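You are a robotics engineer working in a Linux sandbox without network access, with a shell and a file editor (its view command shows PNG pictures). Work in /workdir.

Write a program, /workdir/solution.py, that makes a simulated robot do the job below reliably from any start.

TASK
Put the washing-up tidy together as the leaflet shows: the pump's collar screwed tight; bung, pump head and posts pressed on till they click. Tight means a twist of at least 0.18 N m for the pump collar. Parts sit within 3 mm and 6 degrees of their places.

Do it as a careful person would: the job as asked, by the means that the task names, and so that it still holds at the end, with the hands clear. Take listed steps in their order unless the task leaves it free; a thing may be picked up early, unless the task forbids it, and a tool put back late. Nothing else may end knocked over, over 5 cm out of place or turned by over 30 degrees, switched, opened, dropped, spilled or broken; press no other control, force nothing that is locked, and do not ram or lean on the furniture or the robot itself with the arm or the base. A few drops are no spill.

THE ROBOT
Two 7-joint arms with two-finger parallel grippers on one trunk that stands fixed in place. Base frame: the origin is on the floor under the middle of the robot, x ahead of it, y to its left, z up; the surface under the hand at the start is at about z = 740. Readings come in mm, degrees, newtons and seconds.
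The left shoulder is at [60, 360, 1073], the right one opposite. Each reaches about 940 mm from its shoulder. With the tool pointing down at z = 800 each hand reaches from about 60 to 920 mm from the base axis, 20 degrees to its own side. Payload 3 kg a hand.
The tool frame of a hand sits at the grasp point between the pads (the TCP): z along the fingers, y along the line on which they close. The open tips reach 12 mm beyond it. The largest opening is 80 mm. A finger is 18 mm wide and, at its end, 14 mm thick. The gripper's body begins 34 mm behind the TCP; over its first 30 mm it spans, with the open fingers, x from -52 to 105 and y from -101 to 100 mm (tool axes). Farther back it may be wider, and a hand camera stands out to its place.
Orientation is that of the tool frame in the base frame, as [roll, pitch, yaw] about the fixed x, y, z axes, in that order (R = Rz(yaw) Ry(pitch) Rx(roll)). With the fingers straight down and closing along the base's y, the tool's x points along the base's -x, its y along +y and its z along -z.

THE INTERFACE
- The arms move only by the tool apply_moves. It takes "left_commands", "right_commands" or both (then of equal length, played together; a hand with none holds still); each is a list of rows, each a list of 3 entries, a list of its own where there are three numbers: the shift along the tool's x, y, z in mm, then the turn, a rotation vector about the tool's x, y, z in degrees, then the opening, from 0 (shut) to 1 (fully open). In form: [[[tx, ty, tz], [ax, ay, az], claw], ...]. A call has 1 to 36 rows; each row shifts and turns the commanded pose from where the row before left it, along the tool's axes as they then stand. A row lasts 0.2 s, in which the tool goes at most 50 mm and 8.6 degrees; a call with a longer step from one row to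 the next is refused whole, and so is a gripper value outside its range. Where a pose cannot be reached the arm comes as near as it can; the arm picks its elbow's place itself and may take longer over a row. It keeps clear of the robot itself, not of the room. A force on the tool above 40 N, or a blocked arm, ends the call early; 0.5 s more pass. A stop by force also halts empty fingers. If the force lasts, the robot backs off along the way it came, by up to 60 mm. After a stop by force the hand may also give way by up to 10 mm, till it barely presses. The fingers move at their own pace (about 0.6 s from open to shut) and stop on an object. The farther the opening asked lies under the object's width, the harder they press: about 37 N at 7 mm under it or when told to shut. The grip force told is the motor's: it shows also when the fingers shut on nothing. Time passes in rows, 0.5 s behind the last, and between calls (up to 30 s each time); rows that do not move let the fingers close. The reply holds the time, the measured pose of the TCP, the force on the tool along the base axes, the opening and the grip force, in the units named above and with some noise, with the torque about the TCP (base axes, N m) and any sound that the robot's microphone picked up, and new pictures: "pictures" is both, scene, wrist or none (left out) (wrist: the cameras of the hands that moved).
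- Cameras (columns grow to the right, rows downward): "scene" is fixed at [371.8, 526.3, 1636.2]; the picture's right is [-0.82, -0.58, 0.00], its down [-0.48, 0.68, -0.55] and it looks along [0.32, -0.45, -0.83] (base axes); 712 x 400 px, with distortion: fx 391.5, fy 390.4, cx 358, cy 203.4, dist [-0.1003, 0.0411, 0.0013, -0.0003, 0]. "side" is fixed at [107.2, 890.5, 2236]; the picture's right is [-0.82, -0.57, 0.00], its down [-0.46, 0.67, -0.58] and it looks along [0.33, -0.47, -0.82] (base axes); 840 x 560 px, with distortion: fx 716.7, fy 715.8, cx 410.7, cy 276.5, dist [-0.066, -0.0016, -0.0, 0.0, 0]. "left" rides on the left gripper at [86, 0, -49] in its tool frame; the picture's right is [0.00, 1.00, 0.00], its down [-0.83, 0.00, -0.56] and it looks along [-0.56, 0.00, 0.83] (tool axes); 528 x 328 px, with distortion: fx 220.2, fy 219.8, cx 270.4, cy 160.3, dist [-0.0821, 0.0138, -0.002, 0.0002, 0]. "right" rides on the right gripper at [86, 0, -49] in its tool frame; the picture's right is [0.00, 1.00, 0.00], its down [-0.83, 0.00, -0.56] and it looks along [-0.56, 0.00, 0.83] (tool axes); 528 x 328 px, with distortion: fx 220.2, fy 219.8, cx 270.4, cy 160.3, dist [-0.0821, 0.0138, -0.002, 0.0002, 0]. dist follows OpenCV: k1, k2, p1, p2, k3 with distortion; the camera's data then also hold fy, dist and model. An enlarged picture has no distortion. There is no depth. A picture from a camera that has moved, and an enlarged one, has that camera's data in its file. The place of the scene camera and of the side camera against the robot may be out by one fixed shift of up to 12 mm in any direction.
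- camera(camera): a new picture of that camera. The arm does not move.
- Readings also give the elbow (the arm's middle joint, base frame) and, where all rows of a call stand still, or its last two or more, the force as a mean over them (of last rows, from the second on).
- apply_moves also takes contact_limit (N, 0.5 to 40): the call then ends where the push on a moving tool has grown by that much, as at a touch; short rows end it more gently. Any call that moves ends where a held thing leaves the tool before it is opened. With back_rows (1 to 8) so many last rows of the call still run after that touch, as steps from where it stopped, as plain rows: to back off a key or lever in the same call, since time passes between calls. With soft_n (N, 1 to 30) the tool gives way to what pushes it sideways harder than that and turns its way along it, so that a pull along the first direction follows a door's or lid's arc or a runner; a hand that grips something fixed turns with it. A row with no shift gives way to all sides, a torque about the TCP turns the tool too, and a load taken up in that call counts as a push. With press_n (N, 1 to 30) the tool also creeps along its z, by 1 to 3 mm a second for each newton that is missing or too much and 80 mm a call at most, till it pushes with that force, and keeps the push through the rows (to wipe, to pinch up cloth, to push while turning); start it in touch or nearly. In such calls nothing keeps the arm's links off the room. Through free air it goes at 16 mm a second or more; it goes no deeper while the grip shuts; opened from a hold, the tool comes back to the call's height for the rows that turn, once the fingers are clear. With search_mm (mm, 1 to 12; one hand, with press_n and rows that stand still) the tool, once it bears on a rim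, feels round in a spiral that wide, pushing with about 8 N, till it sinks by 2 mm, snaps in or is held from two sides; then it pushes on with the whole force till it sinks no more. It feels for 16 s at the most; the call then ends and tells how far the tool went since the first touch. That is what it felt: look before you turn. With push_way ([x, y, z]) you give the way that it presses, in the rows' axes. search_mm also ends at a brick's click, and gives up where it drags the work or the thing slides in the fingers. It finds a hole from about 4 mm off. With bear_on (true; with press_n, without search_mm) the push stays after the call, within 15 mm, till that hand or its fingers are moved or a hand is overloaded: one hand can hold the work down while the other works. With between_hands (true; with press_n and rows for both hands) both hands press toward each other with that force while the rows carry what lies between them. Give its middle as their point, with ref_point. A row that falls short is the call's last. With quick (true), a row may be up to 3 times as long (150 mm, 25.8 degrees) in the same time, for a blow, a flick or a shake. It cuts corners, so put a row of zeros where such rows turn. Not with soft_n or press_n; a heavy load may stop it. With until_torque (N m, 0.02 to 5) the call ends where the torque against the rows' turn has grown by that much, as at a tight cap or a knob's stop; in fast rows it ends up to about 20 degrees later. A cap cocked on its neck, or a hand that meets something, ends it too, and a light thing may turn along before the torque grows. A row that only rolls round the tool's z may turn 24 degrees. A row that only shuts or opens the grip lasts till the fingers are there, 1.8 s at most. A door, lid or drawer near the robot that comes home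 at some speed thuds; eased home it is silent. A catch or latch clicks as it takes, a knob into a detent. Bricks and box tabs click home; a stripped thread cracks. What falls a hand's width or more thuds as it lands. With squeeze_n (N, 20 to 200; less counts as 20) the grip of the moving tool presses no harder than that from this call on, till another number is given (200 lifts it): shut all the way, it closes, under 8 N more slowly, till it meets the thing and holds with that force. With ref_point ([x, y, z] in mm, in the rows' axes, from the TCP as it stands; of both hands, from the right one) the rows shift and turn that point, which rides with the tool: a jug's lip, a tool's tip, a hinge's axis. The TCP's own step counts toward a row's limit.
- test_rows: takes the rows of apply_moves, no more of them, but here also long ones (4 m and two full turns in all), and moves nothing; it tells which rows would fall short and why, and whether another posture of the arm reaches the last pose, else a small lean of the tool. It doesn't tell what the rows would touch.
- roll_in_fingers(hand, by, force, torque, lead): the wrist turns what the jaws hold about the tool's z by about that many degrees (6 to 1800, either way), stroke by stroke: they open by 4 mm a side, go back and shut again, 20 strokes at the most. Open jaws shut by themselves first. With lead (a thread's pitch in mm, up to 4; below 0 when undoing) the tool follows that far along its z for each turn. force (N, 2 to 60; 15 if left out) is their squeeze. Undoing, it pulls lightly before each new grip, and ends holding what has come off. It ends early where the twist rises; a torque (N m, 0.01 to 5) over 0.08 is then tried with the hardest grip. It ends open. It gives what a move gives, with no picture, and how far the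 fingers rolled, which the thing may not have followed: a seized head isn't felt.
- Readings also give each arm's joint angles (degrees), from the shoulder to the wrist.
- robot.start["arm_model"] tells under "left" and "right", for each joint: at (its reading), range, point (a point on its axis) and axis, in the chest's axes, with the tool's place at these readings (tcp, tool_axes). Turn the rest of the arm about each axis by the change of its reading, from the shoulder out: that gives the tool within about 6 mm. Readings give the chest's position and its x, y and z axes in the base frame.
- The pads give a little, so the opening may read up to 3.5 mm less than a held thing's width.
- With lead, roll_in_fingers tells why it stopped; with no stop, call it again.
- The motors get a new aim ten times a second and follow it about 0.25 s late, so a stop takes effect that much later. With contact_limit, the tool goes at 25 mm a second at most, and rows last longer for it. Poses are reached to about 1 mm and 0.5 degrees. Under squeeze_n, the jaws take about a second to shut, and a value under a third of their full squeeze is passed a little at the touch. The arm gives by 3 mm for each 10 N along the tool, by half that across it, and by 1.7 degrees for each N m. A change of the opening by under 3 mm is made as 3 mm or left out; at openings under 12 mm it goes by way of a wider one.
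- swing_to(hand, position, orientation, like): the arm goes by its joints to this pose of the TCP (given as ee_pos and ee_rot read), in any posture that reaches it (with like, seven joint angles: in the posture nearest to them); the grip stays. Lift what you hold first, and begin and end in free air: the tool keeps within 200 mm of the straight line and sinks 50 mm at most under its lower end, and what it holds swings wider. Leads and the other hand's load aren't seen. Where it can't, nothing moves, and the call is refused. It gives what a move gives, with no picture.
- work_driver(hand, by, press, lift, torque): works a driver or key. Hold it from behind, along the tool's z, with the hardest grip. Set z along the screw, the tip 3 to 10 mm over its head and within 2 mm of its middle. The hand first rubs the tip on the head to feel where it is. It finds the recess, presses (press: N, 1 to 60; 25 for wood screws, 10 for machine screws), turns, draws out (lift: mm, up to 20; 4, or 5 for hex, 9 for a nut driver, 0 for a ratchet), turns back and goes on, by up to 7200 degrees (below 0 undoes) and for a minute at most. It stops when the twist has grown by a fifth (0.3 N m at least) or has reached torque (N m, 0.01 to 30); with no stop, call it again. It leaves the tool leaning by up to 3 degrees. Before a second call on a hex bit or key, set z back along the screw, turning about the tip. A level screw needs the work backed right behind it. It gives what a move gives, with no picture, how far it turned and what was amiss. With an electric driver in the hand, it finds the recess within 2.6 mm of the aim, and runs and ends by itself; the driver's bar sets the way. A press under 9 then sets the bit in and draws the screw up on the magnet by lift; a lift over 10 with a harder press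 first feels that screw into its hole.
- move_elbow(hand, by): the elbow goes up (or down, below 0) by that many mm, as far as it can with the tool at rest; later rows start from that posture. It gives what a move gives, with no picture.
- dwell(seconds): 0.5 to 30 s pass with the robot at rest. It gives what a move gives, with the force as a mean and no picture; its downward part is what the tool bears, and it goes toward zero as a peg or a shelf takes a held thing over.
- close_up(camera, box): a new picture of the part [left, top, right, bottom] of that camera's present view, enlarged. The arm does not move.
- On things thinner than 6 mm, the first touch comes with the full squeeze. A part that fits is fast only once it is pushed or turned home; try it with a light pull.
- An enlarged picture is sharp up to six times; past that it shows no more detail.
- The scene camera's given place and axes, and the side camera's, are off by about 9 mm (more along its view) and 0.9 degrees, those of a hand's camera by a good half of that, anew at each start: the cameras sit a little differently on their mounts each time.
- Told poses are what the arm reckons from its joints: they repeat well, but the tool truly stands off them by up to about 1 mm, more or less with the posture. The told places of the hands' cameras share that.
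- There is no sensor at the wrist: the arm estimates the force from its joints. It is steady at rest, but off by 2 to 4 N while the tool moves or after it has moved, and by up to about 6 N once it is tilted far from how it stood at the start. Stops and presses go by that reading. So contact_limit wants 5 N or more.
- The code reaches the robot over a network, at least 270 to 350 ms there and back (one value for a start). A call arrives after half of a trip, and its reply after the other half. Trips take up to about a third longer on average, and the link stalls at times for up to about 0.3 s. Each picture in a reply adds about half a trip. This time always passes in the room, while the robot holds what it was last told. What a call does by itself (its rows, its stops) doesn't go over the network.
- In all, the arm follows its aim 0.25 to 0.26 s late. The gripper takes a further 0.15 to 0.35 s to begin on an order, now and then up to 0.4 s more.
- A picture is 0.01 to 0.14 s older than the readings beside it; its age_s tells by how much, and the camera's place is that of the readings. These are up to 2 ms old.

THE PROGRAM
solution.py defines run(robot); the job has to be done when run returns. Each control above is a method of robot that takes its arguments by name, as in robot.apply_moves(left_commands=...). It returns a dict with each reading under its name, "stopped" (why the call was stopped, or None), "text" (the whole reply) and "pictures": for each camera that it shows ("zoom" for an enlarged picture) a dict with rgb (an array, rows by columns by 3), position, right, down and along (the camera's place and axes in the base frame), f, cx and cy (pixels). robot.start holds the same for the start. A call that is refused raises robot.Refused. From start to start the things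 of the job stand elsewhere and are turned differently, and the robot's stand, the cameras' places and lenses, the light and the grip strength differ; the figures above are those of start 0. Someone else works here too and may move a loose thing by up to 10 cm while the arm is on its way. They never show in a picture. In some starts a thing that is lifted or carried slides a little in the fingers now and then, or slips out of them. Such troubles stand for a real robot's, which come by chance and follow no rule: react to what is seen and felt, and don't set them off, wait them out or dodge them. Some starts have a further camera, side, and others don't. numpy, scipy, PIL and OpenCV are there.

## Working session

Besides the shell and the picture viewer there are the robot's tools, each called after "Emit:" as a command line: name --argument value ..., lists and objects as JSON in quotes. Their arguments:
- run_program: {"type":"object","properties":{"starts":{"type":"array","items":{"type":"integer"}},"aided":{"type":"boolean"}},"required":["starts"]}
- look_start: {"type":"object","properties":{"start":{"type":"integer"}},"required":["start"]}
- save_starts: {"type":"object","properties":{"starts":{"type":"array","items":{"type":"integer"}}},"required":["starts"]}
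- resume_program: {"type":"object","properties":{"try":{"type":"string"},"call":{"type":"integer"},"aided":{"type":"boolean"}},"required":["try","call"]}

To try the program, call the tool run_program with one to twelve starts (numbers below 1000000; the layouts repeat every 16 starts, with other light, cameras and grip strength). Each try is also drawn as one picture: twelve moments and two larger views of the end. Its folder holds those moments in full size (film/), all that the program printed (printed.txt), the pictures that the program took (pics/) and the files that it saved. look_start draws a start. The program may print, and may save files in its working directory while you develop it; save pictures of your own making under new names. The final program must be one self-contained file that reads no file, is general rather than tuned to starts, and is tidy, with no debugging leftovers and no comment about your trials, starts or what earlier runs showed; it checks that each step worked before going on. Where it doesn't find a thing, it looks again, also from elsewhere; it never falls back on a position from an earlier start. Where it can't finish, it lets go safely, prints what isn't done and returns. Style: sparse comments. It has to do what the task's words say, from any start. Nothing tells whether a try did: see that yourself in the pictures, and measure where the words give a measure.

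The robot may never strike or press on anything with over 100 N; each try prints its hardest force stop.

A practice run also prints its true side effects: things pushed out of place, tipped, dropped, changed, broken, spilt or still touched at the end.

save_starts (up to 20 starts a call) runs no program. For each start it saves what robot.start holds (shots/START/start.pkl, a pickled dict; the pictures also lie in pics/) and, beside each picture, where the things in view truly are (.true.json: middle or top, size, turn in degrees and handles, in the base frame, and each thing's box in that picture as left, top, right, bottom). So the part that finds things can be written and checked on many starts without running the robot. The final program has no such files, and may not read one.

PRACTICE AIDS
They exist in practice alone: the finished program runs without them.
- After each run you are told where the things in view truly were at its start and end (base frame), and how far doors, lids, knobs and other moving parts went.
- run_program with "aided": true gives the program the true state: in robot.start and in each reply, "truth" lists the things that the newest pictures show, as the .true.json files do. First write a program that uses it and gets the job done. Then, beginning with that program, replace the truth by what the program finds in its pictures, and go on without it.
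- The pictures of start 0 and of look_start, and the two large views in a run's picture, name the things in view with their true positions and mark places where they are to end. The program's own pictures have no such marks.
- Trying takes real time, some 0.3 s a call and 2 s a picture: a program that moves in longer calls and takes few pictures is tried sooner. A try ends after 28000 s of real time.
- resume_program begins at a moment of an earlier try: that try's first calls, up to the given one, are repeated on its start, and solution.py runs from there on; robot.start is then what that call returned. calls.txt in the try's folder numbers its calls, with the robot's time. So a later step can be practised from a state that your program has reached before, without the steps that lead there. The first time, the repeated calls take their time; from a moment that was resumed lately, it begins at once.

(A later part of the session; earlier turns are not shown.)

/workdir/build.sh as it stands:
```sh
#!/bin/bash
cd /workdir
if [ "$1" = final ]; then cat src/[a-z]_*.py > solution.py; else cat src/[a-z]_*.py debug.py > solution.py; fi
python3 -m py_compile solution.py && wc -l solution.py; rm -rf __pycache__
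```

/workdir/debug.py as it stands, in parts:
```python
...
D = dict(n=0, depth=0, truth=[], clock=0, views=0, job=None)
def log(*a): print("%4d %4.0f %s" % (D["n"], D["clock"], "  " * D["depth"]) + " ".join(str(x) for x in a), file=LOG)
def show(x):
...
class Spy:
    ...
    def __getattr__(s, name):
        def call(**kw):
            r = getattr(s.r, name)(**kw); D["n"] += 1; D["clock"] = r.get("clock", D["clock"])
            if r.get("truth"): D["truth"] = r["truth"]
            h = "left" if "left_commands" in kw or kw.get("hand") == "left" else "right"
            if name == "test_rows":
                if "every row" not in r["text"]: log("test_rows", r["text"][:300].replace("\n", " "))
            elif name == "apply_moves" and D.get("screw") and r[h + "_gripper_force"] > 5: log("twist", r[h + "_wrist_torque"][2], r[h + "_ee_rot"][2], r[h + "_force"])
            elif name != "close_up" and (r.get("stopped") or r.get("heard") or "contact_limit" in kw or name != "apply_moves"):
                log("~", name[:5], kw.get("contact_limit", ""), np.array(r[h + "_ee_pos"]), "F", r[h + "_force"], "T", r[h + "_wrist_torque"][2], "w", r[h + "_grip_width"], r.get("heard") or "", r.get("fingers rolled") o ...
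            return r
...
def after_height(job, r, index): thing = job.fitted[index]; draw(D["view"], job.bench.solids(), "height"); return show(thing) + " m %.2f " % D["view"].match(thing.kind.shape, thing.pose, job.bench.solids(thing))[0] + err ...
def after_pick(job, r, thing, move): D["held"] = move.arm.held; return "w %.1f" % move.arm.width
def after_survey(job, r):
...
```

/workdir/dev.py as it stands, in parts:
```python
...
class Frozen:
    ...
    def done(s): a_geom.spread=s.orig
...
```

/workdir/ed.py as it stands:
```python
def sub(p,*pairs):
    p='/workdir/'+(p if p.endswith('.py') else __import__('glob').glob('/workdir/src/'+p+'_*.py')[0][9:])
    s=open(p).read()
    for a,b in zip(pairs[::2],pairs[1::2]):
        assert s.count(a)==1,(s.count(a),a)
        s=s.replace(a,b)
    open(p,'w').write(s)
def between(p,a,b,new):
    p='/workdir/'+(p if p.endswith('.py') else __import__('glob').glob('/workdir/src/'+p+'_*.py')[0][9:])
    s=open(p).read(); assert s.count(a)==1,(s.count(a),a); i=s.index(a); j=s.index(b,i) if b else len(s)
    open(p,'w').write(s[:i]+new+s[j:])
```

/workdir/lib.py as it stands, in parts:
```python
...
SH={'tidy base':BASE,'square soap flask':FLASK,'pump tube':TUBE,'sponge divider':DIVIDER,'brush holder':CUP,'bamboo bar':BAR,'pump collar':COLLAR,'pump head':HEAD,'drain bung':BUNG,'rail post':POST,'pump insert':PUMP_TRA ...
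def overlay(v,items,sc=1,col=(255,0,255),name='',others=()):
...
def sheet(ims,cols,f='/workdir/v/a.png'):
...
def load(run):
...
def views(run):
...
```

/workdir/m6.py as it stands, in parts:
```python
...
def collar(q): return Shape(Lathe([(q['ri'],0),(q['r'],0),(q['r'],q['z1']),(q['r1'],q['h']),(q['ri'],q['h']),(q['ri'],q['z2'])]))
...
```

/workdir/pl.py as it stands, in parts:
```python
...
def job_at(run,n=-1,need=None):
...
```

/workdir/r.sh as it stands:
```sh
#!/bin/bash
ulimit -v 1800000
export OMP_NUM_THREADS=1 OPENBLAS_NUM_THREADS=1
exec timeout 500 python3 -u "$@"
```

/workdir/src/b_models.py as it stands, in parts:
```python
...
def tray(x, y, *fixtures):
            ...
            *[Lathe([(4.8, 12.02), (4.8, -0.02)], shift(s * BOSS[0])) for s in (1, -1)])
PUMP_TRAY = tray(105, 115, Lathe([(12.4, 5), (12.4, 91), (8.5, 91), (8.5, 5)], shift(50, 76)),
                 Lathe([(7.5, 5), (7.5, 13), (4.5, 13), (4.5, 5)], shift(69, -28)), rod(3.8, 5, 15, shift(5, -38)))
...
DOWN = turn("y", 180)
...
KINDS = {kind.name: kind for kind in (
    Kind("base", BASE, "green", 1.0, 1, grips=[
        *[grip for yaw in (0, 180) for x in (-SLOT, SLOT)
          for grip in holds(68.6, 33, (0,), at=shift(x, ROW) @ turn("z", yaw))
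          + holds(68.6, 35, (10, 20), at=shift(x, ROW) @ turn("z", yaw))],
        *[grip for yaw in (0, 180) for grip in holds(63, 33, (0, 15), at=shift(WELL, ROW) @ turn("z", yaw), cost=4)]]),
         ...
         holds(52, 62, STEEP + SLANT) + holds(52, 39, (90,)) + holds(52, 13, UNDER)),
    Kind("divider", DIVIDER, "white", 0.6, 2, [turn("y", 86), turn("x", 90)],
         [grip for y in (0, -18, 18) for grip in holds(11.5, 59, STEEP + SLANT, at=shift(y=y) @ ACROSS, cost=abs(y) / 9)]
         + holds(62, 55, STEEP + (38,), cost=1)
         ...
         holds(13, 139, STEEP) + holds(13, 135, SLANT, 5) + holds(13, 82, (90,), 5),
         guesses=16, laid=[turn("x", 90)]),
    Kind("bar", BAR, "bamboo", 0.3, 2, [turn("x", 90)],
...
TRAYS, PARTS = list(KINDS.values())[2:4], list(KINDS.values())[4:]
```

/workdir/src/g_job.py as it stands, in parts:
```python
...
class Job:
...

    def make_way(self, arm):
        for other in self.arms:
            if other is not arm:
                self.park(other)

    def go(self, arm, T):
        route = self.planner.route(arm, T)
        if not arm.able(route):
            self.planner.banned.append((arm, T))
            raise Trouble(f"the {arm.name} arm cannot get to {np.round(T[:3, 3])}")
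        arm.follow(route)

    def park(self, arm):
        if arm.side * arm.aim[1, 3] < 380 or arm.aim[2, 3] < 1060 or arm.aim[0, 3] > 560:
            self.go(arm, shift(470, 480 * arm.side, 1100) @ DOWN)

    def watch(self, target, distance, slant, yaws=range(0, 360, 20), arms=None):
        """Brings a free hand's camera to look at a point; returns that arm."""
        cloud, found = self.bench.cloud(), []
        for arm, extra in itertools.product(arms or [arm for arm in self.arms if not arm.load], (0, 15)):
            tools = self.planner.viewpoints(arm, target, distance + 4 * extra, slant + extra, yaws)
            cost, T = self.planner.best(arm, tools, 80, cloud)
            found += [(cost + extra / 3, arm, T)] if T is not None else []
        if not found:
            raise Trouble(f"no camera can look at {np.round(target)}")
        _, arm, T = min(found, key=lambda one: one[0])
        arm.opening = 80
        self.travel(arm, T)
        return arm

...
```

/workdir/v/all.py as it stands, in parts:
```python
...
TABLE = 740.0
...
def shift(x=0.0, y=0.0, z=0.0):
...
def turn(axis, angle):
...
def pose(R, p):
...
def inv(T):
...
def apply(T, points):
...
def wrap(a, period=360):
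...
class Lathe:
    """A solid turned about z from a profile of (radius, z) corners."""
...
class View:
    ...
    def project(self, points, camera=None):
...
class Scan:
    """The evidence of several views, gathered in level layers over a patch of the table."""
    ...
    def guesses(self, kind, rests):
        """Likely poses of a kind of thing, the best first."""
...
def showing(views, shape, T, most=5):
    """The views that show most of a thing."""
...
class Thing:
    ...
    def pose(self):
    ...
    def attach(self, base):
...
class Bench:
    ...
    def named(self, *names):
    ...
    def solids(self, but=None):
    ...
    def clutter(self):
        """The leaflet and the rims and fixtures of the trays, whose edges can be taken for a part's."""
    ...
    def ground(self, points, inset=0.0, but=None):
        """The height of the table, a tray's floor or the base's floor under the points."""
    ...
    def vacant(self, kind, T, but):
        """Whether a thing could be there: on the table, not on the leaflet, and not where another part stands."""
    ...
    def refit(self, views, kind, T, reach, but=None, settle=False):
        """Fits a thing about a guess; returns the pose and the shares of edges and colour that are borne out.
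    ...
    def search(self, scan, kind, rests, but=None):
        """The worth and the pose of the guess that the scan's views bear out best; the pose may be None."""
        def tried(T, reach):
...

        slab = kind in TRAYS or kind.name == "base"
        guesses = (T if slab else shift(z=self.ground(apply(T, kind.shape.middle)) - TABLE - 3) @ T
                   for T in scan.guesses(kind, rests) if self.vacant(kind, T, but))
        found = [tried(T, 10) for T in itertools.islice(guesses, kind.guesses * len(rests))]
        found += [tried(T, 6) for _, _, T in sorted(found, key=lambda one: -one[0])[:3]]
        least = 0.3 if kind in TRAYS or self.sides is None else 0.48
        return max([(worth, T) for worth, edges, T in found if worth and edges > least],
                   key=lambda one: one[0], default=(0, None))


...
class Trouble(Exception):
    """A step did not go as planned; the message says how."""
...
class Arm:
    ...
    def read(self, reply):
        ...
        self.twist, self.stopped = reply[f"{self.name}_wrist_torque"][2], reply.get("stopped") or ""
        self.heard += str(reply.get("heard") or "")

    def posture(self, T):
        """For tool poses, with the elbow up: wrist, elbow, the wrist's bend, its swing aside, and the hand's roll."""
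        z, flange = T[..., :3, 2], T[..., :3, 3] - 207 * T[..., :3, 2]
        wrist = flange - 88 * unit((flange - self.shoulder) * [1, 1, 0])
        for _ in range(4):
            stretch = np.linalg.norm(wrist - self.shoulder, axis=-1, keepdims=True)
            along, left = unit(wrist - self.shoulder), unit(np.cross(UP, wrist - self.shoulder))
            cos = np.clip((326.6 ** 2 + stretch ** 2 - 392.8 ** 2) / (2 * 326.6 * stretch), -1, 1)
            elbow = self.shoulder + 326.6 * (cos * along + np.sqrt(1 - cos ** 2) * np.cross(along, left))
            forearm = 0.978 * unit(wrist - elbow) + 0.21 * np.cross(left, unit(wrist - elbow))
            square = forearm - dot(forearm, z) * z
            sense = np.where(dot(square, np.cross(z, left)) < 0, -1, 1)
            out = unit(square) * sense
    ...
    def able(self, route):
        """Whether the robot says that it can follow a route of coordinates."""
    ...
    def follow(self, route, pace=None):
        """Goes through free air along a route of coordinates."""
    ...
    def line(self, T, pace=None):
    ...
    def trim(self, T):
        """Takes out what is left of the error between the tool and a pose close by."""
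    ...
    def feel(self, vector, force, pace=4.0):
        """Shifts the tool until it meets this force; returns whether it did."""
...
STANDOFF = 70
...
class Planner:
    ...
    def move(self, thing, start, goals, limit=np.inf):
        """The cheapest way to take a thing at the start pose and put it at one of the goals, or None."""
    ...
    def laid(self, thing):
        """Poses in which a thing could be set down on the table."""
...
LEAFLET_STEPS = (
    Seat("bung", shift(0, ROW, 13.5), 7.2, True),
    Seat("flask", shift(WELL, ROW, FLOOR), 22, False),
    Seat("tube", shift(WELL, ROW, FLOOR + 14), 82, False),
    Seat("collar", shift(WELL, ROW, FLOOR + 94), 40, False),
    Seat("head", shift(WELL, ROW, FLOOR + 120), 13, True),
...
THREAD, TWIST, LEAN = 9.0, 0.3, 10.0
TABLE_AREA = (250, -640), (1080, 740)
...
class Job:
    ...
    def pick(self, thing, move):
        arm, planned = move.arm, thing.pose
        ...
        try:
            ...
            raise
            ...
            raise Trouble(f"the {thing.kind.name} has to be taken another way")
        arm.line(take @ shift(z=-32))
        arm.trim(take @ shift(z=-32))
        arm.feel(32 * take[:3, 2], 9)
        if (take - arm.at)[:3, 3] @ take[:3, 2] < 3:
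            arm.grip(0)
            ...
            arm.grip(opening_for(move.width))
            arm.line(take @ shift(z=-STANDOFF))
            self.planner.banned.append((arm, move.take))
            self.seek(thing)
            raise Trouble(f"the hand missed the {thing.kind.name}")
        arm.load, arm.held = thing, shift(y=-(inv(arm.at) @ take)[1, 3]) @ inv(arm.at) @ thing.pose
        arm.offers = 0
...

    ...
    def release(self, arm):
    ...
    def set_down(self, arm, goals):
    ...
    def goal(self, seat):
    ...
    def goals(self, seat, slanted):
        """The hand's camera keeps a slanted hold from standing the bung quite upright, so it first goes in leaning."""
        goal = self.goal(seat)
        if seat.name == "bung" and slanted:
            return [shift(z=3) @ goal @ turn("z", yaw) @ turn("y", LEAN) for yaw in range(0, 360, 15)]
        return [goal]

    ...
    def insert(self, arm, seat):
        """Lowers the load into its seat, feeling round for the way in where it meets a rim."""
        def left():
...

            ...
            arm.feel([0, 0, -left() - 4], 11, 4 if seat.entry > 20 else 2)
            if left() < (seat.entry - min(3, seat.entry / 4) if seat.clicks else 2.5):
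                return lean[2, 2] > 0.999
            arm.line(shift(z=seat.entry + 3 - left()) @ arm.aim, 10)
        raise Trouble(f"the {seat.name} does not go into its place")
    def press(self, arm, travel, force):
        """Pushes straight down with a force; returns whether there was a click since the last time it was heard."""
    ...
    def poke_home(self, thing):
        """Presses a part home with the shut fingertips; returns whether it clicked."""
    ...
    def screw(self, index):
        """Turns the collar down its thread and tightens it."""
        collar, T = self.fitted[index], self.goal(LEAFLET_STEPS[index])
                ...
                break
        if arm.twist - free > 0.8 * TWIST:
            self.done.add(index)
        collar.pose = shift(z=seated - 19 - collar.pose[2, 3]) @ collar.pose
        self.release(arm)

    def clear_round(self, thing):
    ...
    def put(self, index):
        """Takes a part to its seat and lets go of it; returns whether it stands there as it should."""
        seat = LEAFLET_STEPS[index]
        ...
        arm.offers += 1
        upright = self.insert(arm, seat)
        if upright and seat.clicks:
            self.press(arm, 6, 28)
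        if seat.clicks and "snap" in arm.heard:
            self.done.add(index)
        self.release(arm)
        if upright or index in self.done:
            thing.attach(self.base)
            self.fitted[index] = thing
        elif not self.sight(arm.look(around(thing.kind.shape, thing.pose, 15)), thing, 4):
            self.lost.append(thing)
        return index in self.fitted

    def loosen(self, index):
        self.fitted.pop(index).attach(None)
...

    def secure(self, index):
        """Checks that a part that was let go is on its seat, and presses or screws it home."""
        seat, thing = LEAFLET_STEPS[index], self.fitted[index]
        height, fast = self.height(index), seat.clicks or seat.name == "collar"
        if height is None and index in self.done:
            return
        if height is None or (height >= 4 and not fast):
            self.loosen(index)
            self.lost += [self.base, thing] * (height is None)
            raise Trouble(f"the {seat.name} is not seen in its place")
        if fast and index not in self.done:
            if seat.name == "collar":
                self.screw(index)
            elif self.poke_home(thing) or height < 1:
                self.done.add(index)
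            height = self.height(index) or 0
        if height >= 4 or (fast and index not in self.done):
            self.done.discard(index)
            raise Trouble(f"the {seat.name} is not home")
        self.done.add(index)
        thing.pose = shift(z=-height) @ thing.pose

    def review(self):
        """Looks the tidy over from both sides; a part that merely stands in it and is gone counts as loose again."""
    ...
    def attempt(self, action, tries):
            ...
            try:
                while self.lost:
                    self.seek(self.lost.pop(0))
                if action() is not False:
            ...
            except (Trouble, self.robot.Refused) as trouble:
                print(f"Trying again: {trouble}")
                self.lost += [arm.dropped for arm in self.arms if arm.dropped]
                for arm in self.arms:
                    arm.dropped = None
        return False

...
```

```bash
cd /workdir && cat pl.py; cat > t.py <<'E'
from lib import *
rows=collections.defaultdict(list)
for s in range(16):
    ts={}
    for f in glob.glob(f'shots/{s}/pics/*.true.json'):
        d=json.load(open(f))
        for t in (d if isinstance(d,list) else d.get('things',d)):
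            ts[t['name'],tuple(np.round(np.array(t['centre'])/10))]=t
    ts=list(ts.values())
    for tr in ts:
        if 'insert' not in tr['name']: continue
        F=shift(*tr['centre'][:2],740)@turn('z',tr['yaw'])
        for t in ts:
            if t['name'] in SH and t is not tr:
                p=apply(inv(F),t['centre'])
                if abs(p[0])<130 and abs(p[1])<130: rows[tr['name'],t['name']].append((s,*np.round(p).astype(int).tolist(),int(wrap(t['yaw']-tr['yaw'])),t.get('tilt')))
for k,v in sorted(rows.items()): print(k,v)
E
./r.sh t.py
```

```text
from lib import *
import types,sys
exec(open('debug.py').read().split('def show')[1].join(['def show','']).split('def err')[0])
def job_at(run,n=-1,need=None):
    f=open(glob.glob(f'/workdir/runs/{run}*')[0]+'/views.pkl','rb'); ds=[]
    while True:
        try: d=pickle.load(f); d.pop('jpg'); ds.append(d)
        except EOFError: break
    d=ds[n if n<0 else n-1]
    if need: d=[d for d in ds if any(k==need for k,T in d['things'])][-1]
    job=Job(types.SimpleNamespace(start=pickle.load(open('shots/0/start.pkl','rb'))))
    job.bench.things=[Thing(KINDS[k],T) for k,T in d['things']]; job.bench.sides=np.array([[-1,0,340],[1,0,-1100],[0,1,-600],[0,-1,-520.]]); job.base=job.bench.named('base')[0]
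    return job
def why(job,thing,poses,grips,cloud):
    P=job.planner
    for arm in job.arms:
        for grip,width,cost in grips:
            tools=(np.array(poses)[:,None]@thing.kind.twins@grip).reshape(-1,4,4); op=opening_for(width); st=P.strains(arm,tools,op); s0=arm.strain(tools)
            if not np.isfinite(s0).any(): continue
            k=np.argmin(np.where(np.isfinite(st),st,1e3+s0)); T=tools[k]; g=job.bench.ground(T[:3,3])
            print(arm.name,'pitch %.0f'%angle(grip[:3,2],-UP),show(T),'strain %.1f/%.1f'%(s0[k],st[k]),'low f %.1f p %.1f w %.0f'%(lowest(fingers(op),T)-g,lowest(PALM,T)-g,arm.posture(T)[0][2]-g),'clear',np.array([clearance(*b,cloud) for b in arm.bodies(T,op)]),'crowd %.1f'%P.crowding(arm,T,op,cloud))
if __name__=='__main__':
    for run in sys.argv[1:]:
        job=job_at(run,need='bung'); b=job.bench.named('bung')[0]; print(run,show(b))
        why(job,b,[b.pose],b.kind.grips,job.bench.cloud())
('pump insert', 'drain bung') [(1, 60, -1, 14, 162, 96), (2, 46, -22, 14, 109, 96), (3, 62, 9, 14, 137, 96), (4, 9, 52, 14, 87, 96), (5, 68, -30, 19, 0, 0), (7, 48, -24, 14, -156, 97), (8, 69, -29, 19, 0, 0), (9, 41, 28, 14, 97, 96), (10, 1, 47, 14, 149, 96), (11, 4, 51, 14, 0, 96), (12, 21, 10, 14, 33, 96), (13, 30, 7, 13, -64, 96), (14, 17, -7, 13, 62, 96), (15, 44, -28, 14, -69, 96)]
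('pump insert', 'pump collar') [(1, -60, -29, 14, 0, 0), (2, -1, 34, 14, -153, 0), (3, -60, -29, 14, 0, 0), (4, -59, -31, 14, 0, 0), (5, -63, 13, 14, -89, 0), (7, -60, -29, 14, 0, 0), (8, -40, -24, 14, 98, 0), (9, -59, 59, 14, 108, 0), (10, -58, 39, 14, -38, 0), (11, -59, -43, 14, -23, 0), (12, -54, -16, 14, 107, 0), (13, -59, -53, 14, -23, 0), (14, -60, -29, 14, 0, 0), (15, -51, 4, 14, -51, 0)]
('pump insert', 'pump head') [(1, 39, -51, 19, -86, 0), (2, 17, -39, 19, -5, 0), (3, -52, 47, 19, -139, 0), (4, 5, -53, 19, 0, 0), (5, 22, -10, 19, 174, 0), (7, 5, -53, 19, 0, 0), (8, 76, 8, 19, 96, 0), (9, -11, -7, 19, -5, 0), (10, -25, -53, 19, 116, 0), (11, 5, -53, 19, 0, 0), (12, 53, -54, 19, 2, 0), (13, 56, -58, 19, -25, 0), (14, -50, 32, 19, -9, 0), (15, 5, -53, 19, 0, 0)]
('pump insert', 'pump tube') [(1, 51, 75, 69, 0, 0), (2, 50, 75, 69, 0, 0), (3, 50, 75, 69, 0, 0), (4, 51, 74, 69, 0, 0), (5, 50, 76, 69, 0, 0), (7, 51, 75, 69, 0, 0), (8, 50, 76, 69, 0, 0), (9, 50, 75, 69, 0, 0), (10, 50, 75, 69, 0, 0), (11, 50, 75, 69, 0, 0), (12, 50, 75, 69, 0, 0), (13, 50, 75, 69, 0, 0), (14, 50, 75, 69, 0, 0), (15, 51, 75, 69, 0, 0)]
('pump insert', 'square soap flask') [(15, -49, 71, 53, 0, 0)]
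('rail insert', 'bamboo bar') [(2, 0, -97, 18, 0, 0), (4, -114, -71, 15, -64, 0), (5, -1, -97, 18, 0, 0), (6, 1, -97, 18, 0, 0), (7, 1, -97, 18, 0, 0), (10, 0, -97, 18, 0, 0), (11, 0, -97, 18, 0, 0), (12, 1, -96, 18, 0, 0), (13, -120, -81, 15, 70, 4), (14, -1, -97, 18, 0, 0), (15, 1, -97, 18, 0, 0)]
('rail insert', 'brush holder') [(0, -60, 74, 44, 0, 0), (1, -60, 75, 44, 0, 0), (2, -61, 74, 44, 0, 0), (3, -61, 74, 44, 0, 0), (4, -61, 74, 44, 0, 0), (6, -93, 43, 44, -86, 0), (14, -98, 62, 44, -18, 0)]
('rail insert', 'rail post') [(0, 30, 94, 87, 0, 0), (0, 86, 94, 87, 0, 0), (1, 30, 95, 87, 0, 0), (1, 85, 95, 87, 0, 0), (2, 29, 95, 87, 0, 0), (2, 84, 96, 87, 0, 0), (3, 29, 96, 87, 0, 0), (3, 84, 95, 87, 0, 0), (4, 29, 95, 87, 0, 0), (4, 84, 95, 87, 0, 0), (5, 30, 95, 87, 0, 0), (5, 85, 95, 87, 0, 0), (6, 29, 96, 87, 0, 0), (6, 85, 96, 87, 0, 0), (7, 30, 96, 87, 0, 0), (7, 85, 96, 87, 0, 0), (8, 30, 95, 87, 0, 0), (8, 85, 94, 87, 0, 0), (9, 29, 95, 87, 0, 0), (9, 84, 96, 87, 0, 0), (10, 29, 95, 87, 0, 0), (10, 84, 95, 87, 0, 0), (11, 30, 95, 87, 0, 0), (11, 85, 96, 87, 0, 0), (12, 30, 96, 87, 0, 0), (12, 84, 96, 87, 0, 0), (13, 29, 95, 87, 0, 0), (13, 84, 96, 87, 0, 0), (14, 31, 96, 87, 0, 0), (14, 86, 95, 87, 0, 0), (15, 30, 96, 87, 0, 0), (15, 85, 96, 87, 0, 0)]
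('rail insert', 'sponge divider') [(0, -40, -15, 37, 0, 0), (0, 40, -16, 37, 0, 0), (1, -40, -16, 37, 0, 0), (1, 40, -15, 37, 0, 0), (2, -40, -16, 37, 0, 0), (2, 39, -15, 37, 0, 0), (3, -41, -15, 37, 0, 0), (3, 40, -15, 37, 0, 0), (4, -40, -16, 37, 0, 0), (4, 40, -15, 37, 0, 0), (5, -41, -15, 37, 0, 0), (5, 39, -15, 37, 0, 0), (6, -40, -15, 37, 0, 0), (6, 40, -14, 37, 0, 0), (7, -39, -15, 37, 0, 0), (7, 41, -15, 37, 0, 0), (8, -41, -16, 37, 0, 0), (8, 39, -16, 37, 0, 0), (9, -40, -15, 37, 0, 0), (9, 41, -15, 37, 0, 0), (10, -40, -16, 37, 0, 0), (10, 40, -15, 37, 0, 0), (11, -41, -15, 37, 0, 0), (11, 40, -15, 37, 0, 0), (12, -40, -15, 37, 0, 0), (12, 40, -15, 37, 0, 0), (13, -40, -15, 37, 0, 0), (13, 40, -14, 37, 0, 0), (14, -40, -14, 37, 0, 0), (14, 40, -15, 37, 0, 0), (15, -40, -15, 37, 0, 0), (15, 40, -14, 37, 0, 0)]
```

```bash
cd /workdir && cat > t.py <<'E'
from pl import *
run='016_start16'
V,L=views(run)
for h in L: L[h].offset=[v.d['offset'] for v in V.values() if v.d['hand']==h][-1]
job=job_at(run,70); b=job.bench; kind=KINDS['bung']; b.things=[t for t in b.things if t.kind is not kind]
print([show(t) for t in b.things])
ims=[]
for vs,lo,hi in (([V[68],V[69]],(330,-230),(630,70)),([V[k] for k in range(70,94)],*TABLE_AREA)):
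    scan=Scan(vs,lo,hi,b.clutter())
    for T in itertools.islice(scan.guesses(kind,[0,1]),6):
        T=shift(z=b.ground(apply(T,kind.shape.middle))-TABLE-3)@T
        sv=showing(vs,kind.shape,T); r=b.refit(sv,kind,T,10,None,True)
        print(show(T),b.vacant(kind,T,None),[v.n for v in sv],show(r[0]),apply(r[0],kind.shape.middle),np.round(r[1:],2),b.vacant(kind,r[0],None))
        if len(ims)<12:
          for v in sv[:2]:
            s=3
            im=overlay(v,[(kind.shape,r[0])],s,others=b.solids()); u=((v.size-1-v.project(r[0][:3,3]))*s).astype(int).clip(0,np.array(im.shape[1::-1])); im=np.pad(im,((120,120),(120,120),(0,0)))
            ims.append(im[u[1]:u[1]+240,u[0]:u[0]+240])
sheet(ims,6)
E
./r.sh t.py
```

```text
['leaflet<1027.8 -50.9 740.0 t0.0 y-90.2>', 'pump tray<761.6 449.5 740.0 t0.0 y-100.0>', 'rail tray<740.0 -240.4 740.0 t0.0 y-98.2>', 'flask<854.8 254.4 738.3 t0.0 y23.5>', 'cup<822.2 -192.3 745.0 t0.0 y7.5>', 'divider<719.9 -277.9 745.0 t0.0 y81.5>', 'divider<730.0 -198.8 745.0 t0.0 y81.8>', 'tube<828.2 386.9 748.2 t0.0 y7.5>', 'collar<732.1 509.3 745.0 t0.0 y7.5>', 'head<721.7 451.0 745.0 t0.0 y-99.6>', 'post<829.5 -284.1 745.0 t0.0 y7.5>', 'post<821.8 -338.7 745.0 t0.0 y7.5>', 'bar<726.1 -42.2 740.4 t0.2 y1.9>', 'base<490.0 -82.0 740.0 t0.0 y-90.6>']
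<462.0 -86.0 753.0 t0.0 y7.5> True [69, 68] <458.2 -90.1 753.0 t0.0 y7.5> [458.21 -90.09 765.95] [0.5  0.73] True
<462.0 -98.9 763.1 t83.5 y180.0> True [69, 68] <456.1 -106.2 763.0 t83.9 y172.2> [457.86 -93.4  761.63] [0.36 0.42] True
<470.5 -79.4 763.1 t83.5 y-41.5> True [69, 68] <474.9 -82.3 763.1 t83.0 y-65.5> [463.19 -87.65 761.58] [0.57 0.79] True
<459.0 -100.4 763.1 t83.5 y152.3> True [69, 68] <467.1 -94.8 763.1 t83.4 y147.9> [473.9 -83.9 761.6] [0.35 0.41] True
<474.8 -87.6 763.1 t83.5 y-96.9> True [69, 68] <475.2 -83.7 763.2 t82.5 y-70.8> [463.02 -87.92 761.54] [0.54 0.79] True
<458.9 -79.5 763.1 t83.5 y13.8> True [69, 68] <475.1 -70.4 763.1 t83.4 y-6.8> [473.56 -83.15 761.6 ] [0.33 0.28] True
<463.0 -103.9 763.1 t83.5 y180.0> True [84, 70, 88, 92, 74] <453.1 -105.5 763.1 t83.3 y169.1> [455.56 -92.89 761.59] [0.33 0.41] True
<459.9 -75.5 763.1 t83.5 y13.8> True [84, 70, 88, 92, 74] <480.2 -72.2 763.1 t83.5 y-10.3> [477.85 -84.82 761.61] [0.36 0.16] True
<463.0 -85.0 753.0 t0.0 y7.5> True [84, 70, 88, 92, 74] <457.4 -91.0 753.0 t0.0 y7.5> [457.41 -91.02 765.95] [0.43 0.55] True
<452.4 -95.3 763.1 t83.5 y124.6> True [84, 70, 88, 92, 74] <445.1 -96.9 763.0 t84.3 y117.1> [456.58 -91.06 761.66] [0.4  0.56] True
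<468.5 -81.4 763.1 t83.5 y-41.5> True [84, 70, 88, 92, 74] <475.2 -82.5 763.3 t82.2 y-65.3> [463.57 -87.84 761.52] [0.51 0.74] True
<473.6 -95.3 763.1 t83.5 y-124.6> True [84, 70, 88, 92, 74] <473.2 -91.5 766.5 t83.7 y-105.4> [460.84 -88.12 765.04] [0.35 0.59] True
```

View /workdir/v/a.png

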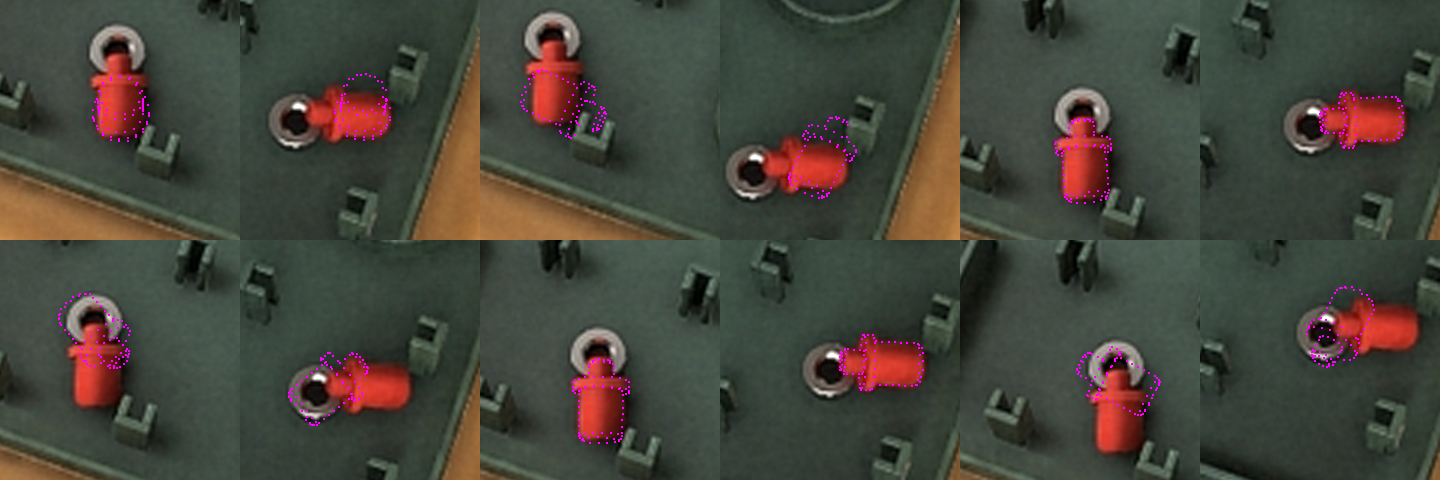

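```bash
cd /workdir && ./build.sh && diff solution.py runs/016_start16/solution.py | cut -c1-170 | head -70
```

```text
1977 solution.py
```

```bash
cd /workdir && cat > t.py <<'E'
from ed import *
sub('b',
'''PUMP_TRAY = tray(105, 115, Lathe([(12.4, 5), (12.4, 91), (8.5, 91), (8.5, 5)], shift(50, 76)),''',
'''# Where the trays' holders keep the parts that cannot stand alone.
HOLDERS = {"pump tray": {"tube": [shift(50, 76, 9)]},
           "rail tray": {"post": [shift(x, 95, 5) for x in (30, 85)], "divider": [shift(x, -15, 5) for x in (-40, 40)]}}
PUMP_TRAY = tray(105, 115, Lathe([(12.4, 5), (12.4, 91), (8.5, 91), (8.5, 5)], shift(50, 76)),''',
'''[turn("y", 86), turn("x", 90)],
         [grip for y in (0, -18, 18)''','''[turn("y", 86)],
         [grip for y in (0, -18, 18)''',
'''guesses=16, laid=[turn("x", 90)]),''','''guesses=10, laid=[turn("x", 90)]),''')
between('d','''        slab = kind in TRAYS or kind.name == "base"
        guesses =''','''        found += [tried(T, 6)''',
'''        slab = kind in TRAYS or kind.name == "base"
        guesses = (T if slab else shift(z=self.ground(apply(T, kind.shape.middle)) - TABLE - 3) @ T
                   for T in scan.guesses(kind, rests))
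        guesses = itertools.chain([tray.pose @ T for tray in self.named(*HOLDERS) if 0 in rests
                                   for T in HOLDERS[tray.kind.name].get(kind.name, [])], guesses)
        guesses = (T for T in guesses if self.vacant(kind, T, but) and showing(scan.views, kind.shape, T))
        found = [tried(T, 10) for T in itertools.islice(guesses, kind.guesses * len(rests))]
''')
sub('e',
'''        self.heard += str(reply.get("heard") or "")
''','''        self.heard += str(reply.get("heard") or "")
        self.joints = reply[f"{self.name}_joint angles"]

    @property
    def wound(self):
        """Whether the shoulder's joints have drifted against each other, toward their ends."""
        return abs(self.joints[0]) > 105 or abs(self.joints[2]) > 75

    def unwind(self):
        orientation = Rotation.from_matrix(self.aim[:3, :3]).as_euler("xyz", degrees=True)
        self.read(self.robot.swing_to(hand=self.name, position=self.aim[:3, 3].tolist(),
                                      orientation=orientation.tolist(), like=[0, -20, 0, 140, 0, 60, 0]))
        self.aim = self.at
''')
between('g','''    def make_way(self, arm):''','''    def watch(self''',
'''    def make_way(self, arm):
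        for other in self.arms:
            if other is not arm or (arm.wound and not arm.load):
                self.park(other)

    def go(self, arm, T):
        route = self.planner.route(arm, T)
        if not arm.able(route):
            self.planner.banned.append((arm, T))
            raise Trouble(f"the {arm.name} arm cannot get to {np.round(T[:3, 3])}")
        arm.follow(route)

    def park(self, arm):
        """Takes an arm up to its own side, and there brings its joints back to their middles."""
        if arm.side * arm.aim[1, 3] < 380 or arm.aim[2, 3] < 1060 or arm.aim[0, 3] > 560:
            self.go(arm, shift(470, 480 * arm.side, 1100) @ DOWN)
        if arm.wound:
            arm.unwind()

''')
sub('g',
'''            self.planner.banned.append((arm, T))
        raise Trouble(f"the {thing.kind.name} cannot be put down as it is held")''',
'''            if arm.wound:
                self.park(arm)
            else:
                self.planner.banned.append((arm, T))
        raise Trouble(f"the {thing.kind.name} cannot be put down as it is held")''')
E
./r.sh t.py; grep -n "def free_hands" -A 14 src/g_job.py | head -5
```

```text
268:    def free_hands(self):
269-        """Sets down what a hand still holds, as it is held if no steady pose can be had."""
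270-        for arm in self.arms:
271-            if arm.load:
272-                with contextlib.suppress(Trouble):
```

```bash
cd /workdir && cat > t.py <<'E'
from ed import *
sub('g',
'''        arm.line(take @ shift(z=-32))
        arm.trim(take @ shift(z=-32))
        arm.feel(32 * take[:3, 2], 9)
''','''        arm.line(take @ shift(z=-STANDOFF))
        if not arm.feel((STANDOFF - 28) * take[:3, 2], 9):
            arm.trim(take @ shift(z=-28))
            arm.feel(28 * take[:3, 2], 9)
''',
'''            if arm.load:
                with contextlib.suppress(Trouble):
                    self.set_down(arm, self.planner.laid(arm.load))
            if arm.load:
''','''            try:
                if arm.load:
                    self.set_down(arm, self.planner.laid(arm.load))
            except Trouble:
                if not arm.load:
                    raise
''',
'''        """The hand's camera keeps a slanted hold from standing the bung quite upright, so it first goes in leaning."""''',
'''        """The hand's camera keeps a slanted hold from standing the bung quite upright, so it goes in leaning."""''',
'''[shift(z=3) @ goal @ turn("z", yaw)''','''[goal @ turn("z", yaw)''',
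'''        """Lowers the load into its seat, feeling round for the way in where it meets a rim."""''',
'''        """Lowers or presses the load into its seat, feeling round for the way in; returns whether it is upright."""''',
'''            if left() < (seat.entry - min(3, seat.entry / 4) if seat.clicks else 2.5):
                return lean[2, 2] > 0.999
''','''            clicked = seat.clicks and left() < 9 and self.press(arm, left() + 3, 28)
            if clicked or left() < (4 if seat.clicks else 2.5) and (k or not seat.clicks):
                return lean[2, 2] > 0.999
''')
between('g','''        upright = self.insert(arm, seat)''','''    def loosen''',
'''        upright = self.insert(arm, seat)
        if upright and seat.clicks and "snap" in arm.heard:
            self.done.add(index)
        self.release(arm)
        if not upright:
            thing.pose = self.goal(seat)
        thing.attach(self.base)
        self.fitted[index] = thing
        return True

''')
between('g','''    def secure(self''','''    def review''',
'''    def secure(self, index):
        """Presses or screws home a part that still needs it, and checks that it is in its place."""
        seat, thing = LEAFLET_STEPS[index], self.fitted[index]
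        if seat.clicks and index not in self.done and self.poke_home(thing):
            self.done.add(index)
        height, fast = self.height(index), seat.clicks or seat.name == "collar"
        if height is None and index in self.done:
            return
        if height is None or (height >= 4 and not fast):
            self.loosen(index)
            self.lost += [self.base, thing] * (height is None)
            raise Trouble(f"the {seat.name} is not seen in its place")
        if seat.name == "collar" and index not in self.done:
            if not self.screw(index):
                raise Trouble("the collar is not tight")
            height = self.height(index) or 0
        if height >= (2.2 if seat.clicks and index not in self.done else 4):
            self.done.discard(index)
            raise Trouble(f"the {seat.name} is not home")
        self.done.add(index)
        thing.pose = shift(z=-height) @ thing.pose

''')
sub('g','''        """Turns the collar down its thread and tightens it."""''','''        """Turns the collar down its thread; returns whether it then stood the twist that makes it tight."""''',
'''        if arm.twist - free > 0.8 * TWIST:
            self.done.add(index)
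        collar.pose = shift(z=seated - 19 - collar.pose[2, 3]) @ collar.pose
        self.release(arm)
''','''        tight = arm.twist - free > 0.8 * TWIST
        collar.pose = shift(z=seated - 19 - collar.pose[2, 3]) @ collar.pose
        self.release(arm)
        return tight
''',
'''        """Takes a part to its seat and lets go of it; returns whether it stands there as it should."""''',
'''        """Takes a part to its seat and lets go of it; returns False where a thing was only set down elsewhere."""''',
'''            try:
                while self.lost:''','''            for arm in self.arms:
                self.lost += [arm.dropped] if arm.dropped else []
                arm.dropped = None
            try:
                while self.lost:''',
'''                print(f"Trying again: {trouble}")
                self.lost += [arm.dropped for arm in self.arms if arm.dropped]
                for arm in self.arms:
                    arm.dropped = None
''','''                print(f"Trying again: {trouble}")
''')
sub('debug.py','''            if name == "test_rows":''','''            if name == "swing_to": log("swing", D.get("j" + h), r[h + "_joint angles"])
            if "left_elbow" in r:
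                for a in ("left", "right"): D["j" + a] = r[a + "_joint angles"]
            if name == "test_rows":''',
'''    return "w %.1f" % move.arm.width''','''    return "w %.1f" % move.arm.width''') if 0 else None
sub('debug.py','''            if name == "test_rows":''','''            if name == "swing_to": log("swing", D.get("j" + h), r[h + "_joint angles"])
            if "left_elbow" in r:
                for a in ("left", "right"): D["j" + a] = r[a + "_joint angles"]
            if name == "test_rows":''',
'''return "w %.1f" % move.arm.width''','''return "w %.1f j %s" % (move.arm.width, np.round(move.arm.joints).astype(int))''')
E
./r.sh t.py && ./build.sh && cat > s.sh <<'E'
#!/bin/bash
# brief summary of a run's logs
for d in /workdir/runs/$1*; do echo "== $(basename $d): $(tail -1 $d/printed.txt)"; grep -e TROUBLE -e Traceback -e thud -e crack -e 'left the tool' -e 'limit' -e ' cpu ' -e 'test_rows' -e 'sight = False' -e 'height = None' -e '0 None' $d/log.txt | sed 's/  */ /g' | cut -c1-${2:-150} | head -${3:-14}; echo "swings $(grep -c ' swing \[' $d/log.txt) pokes $(grep -c '~ apply 11' $d/log.txt) picks $(grep -c 'pick =' $d/log.txt)"; done
E
chmod +x s.sh
```

```text
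2005 solution.py
```

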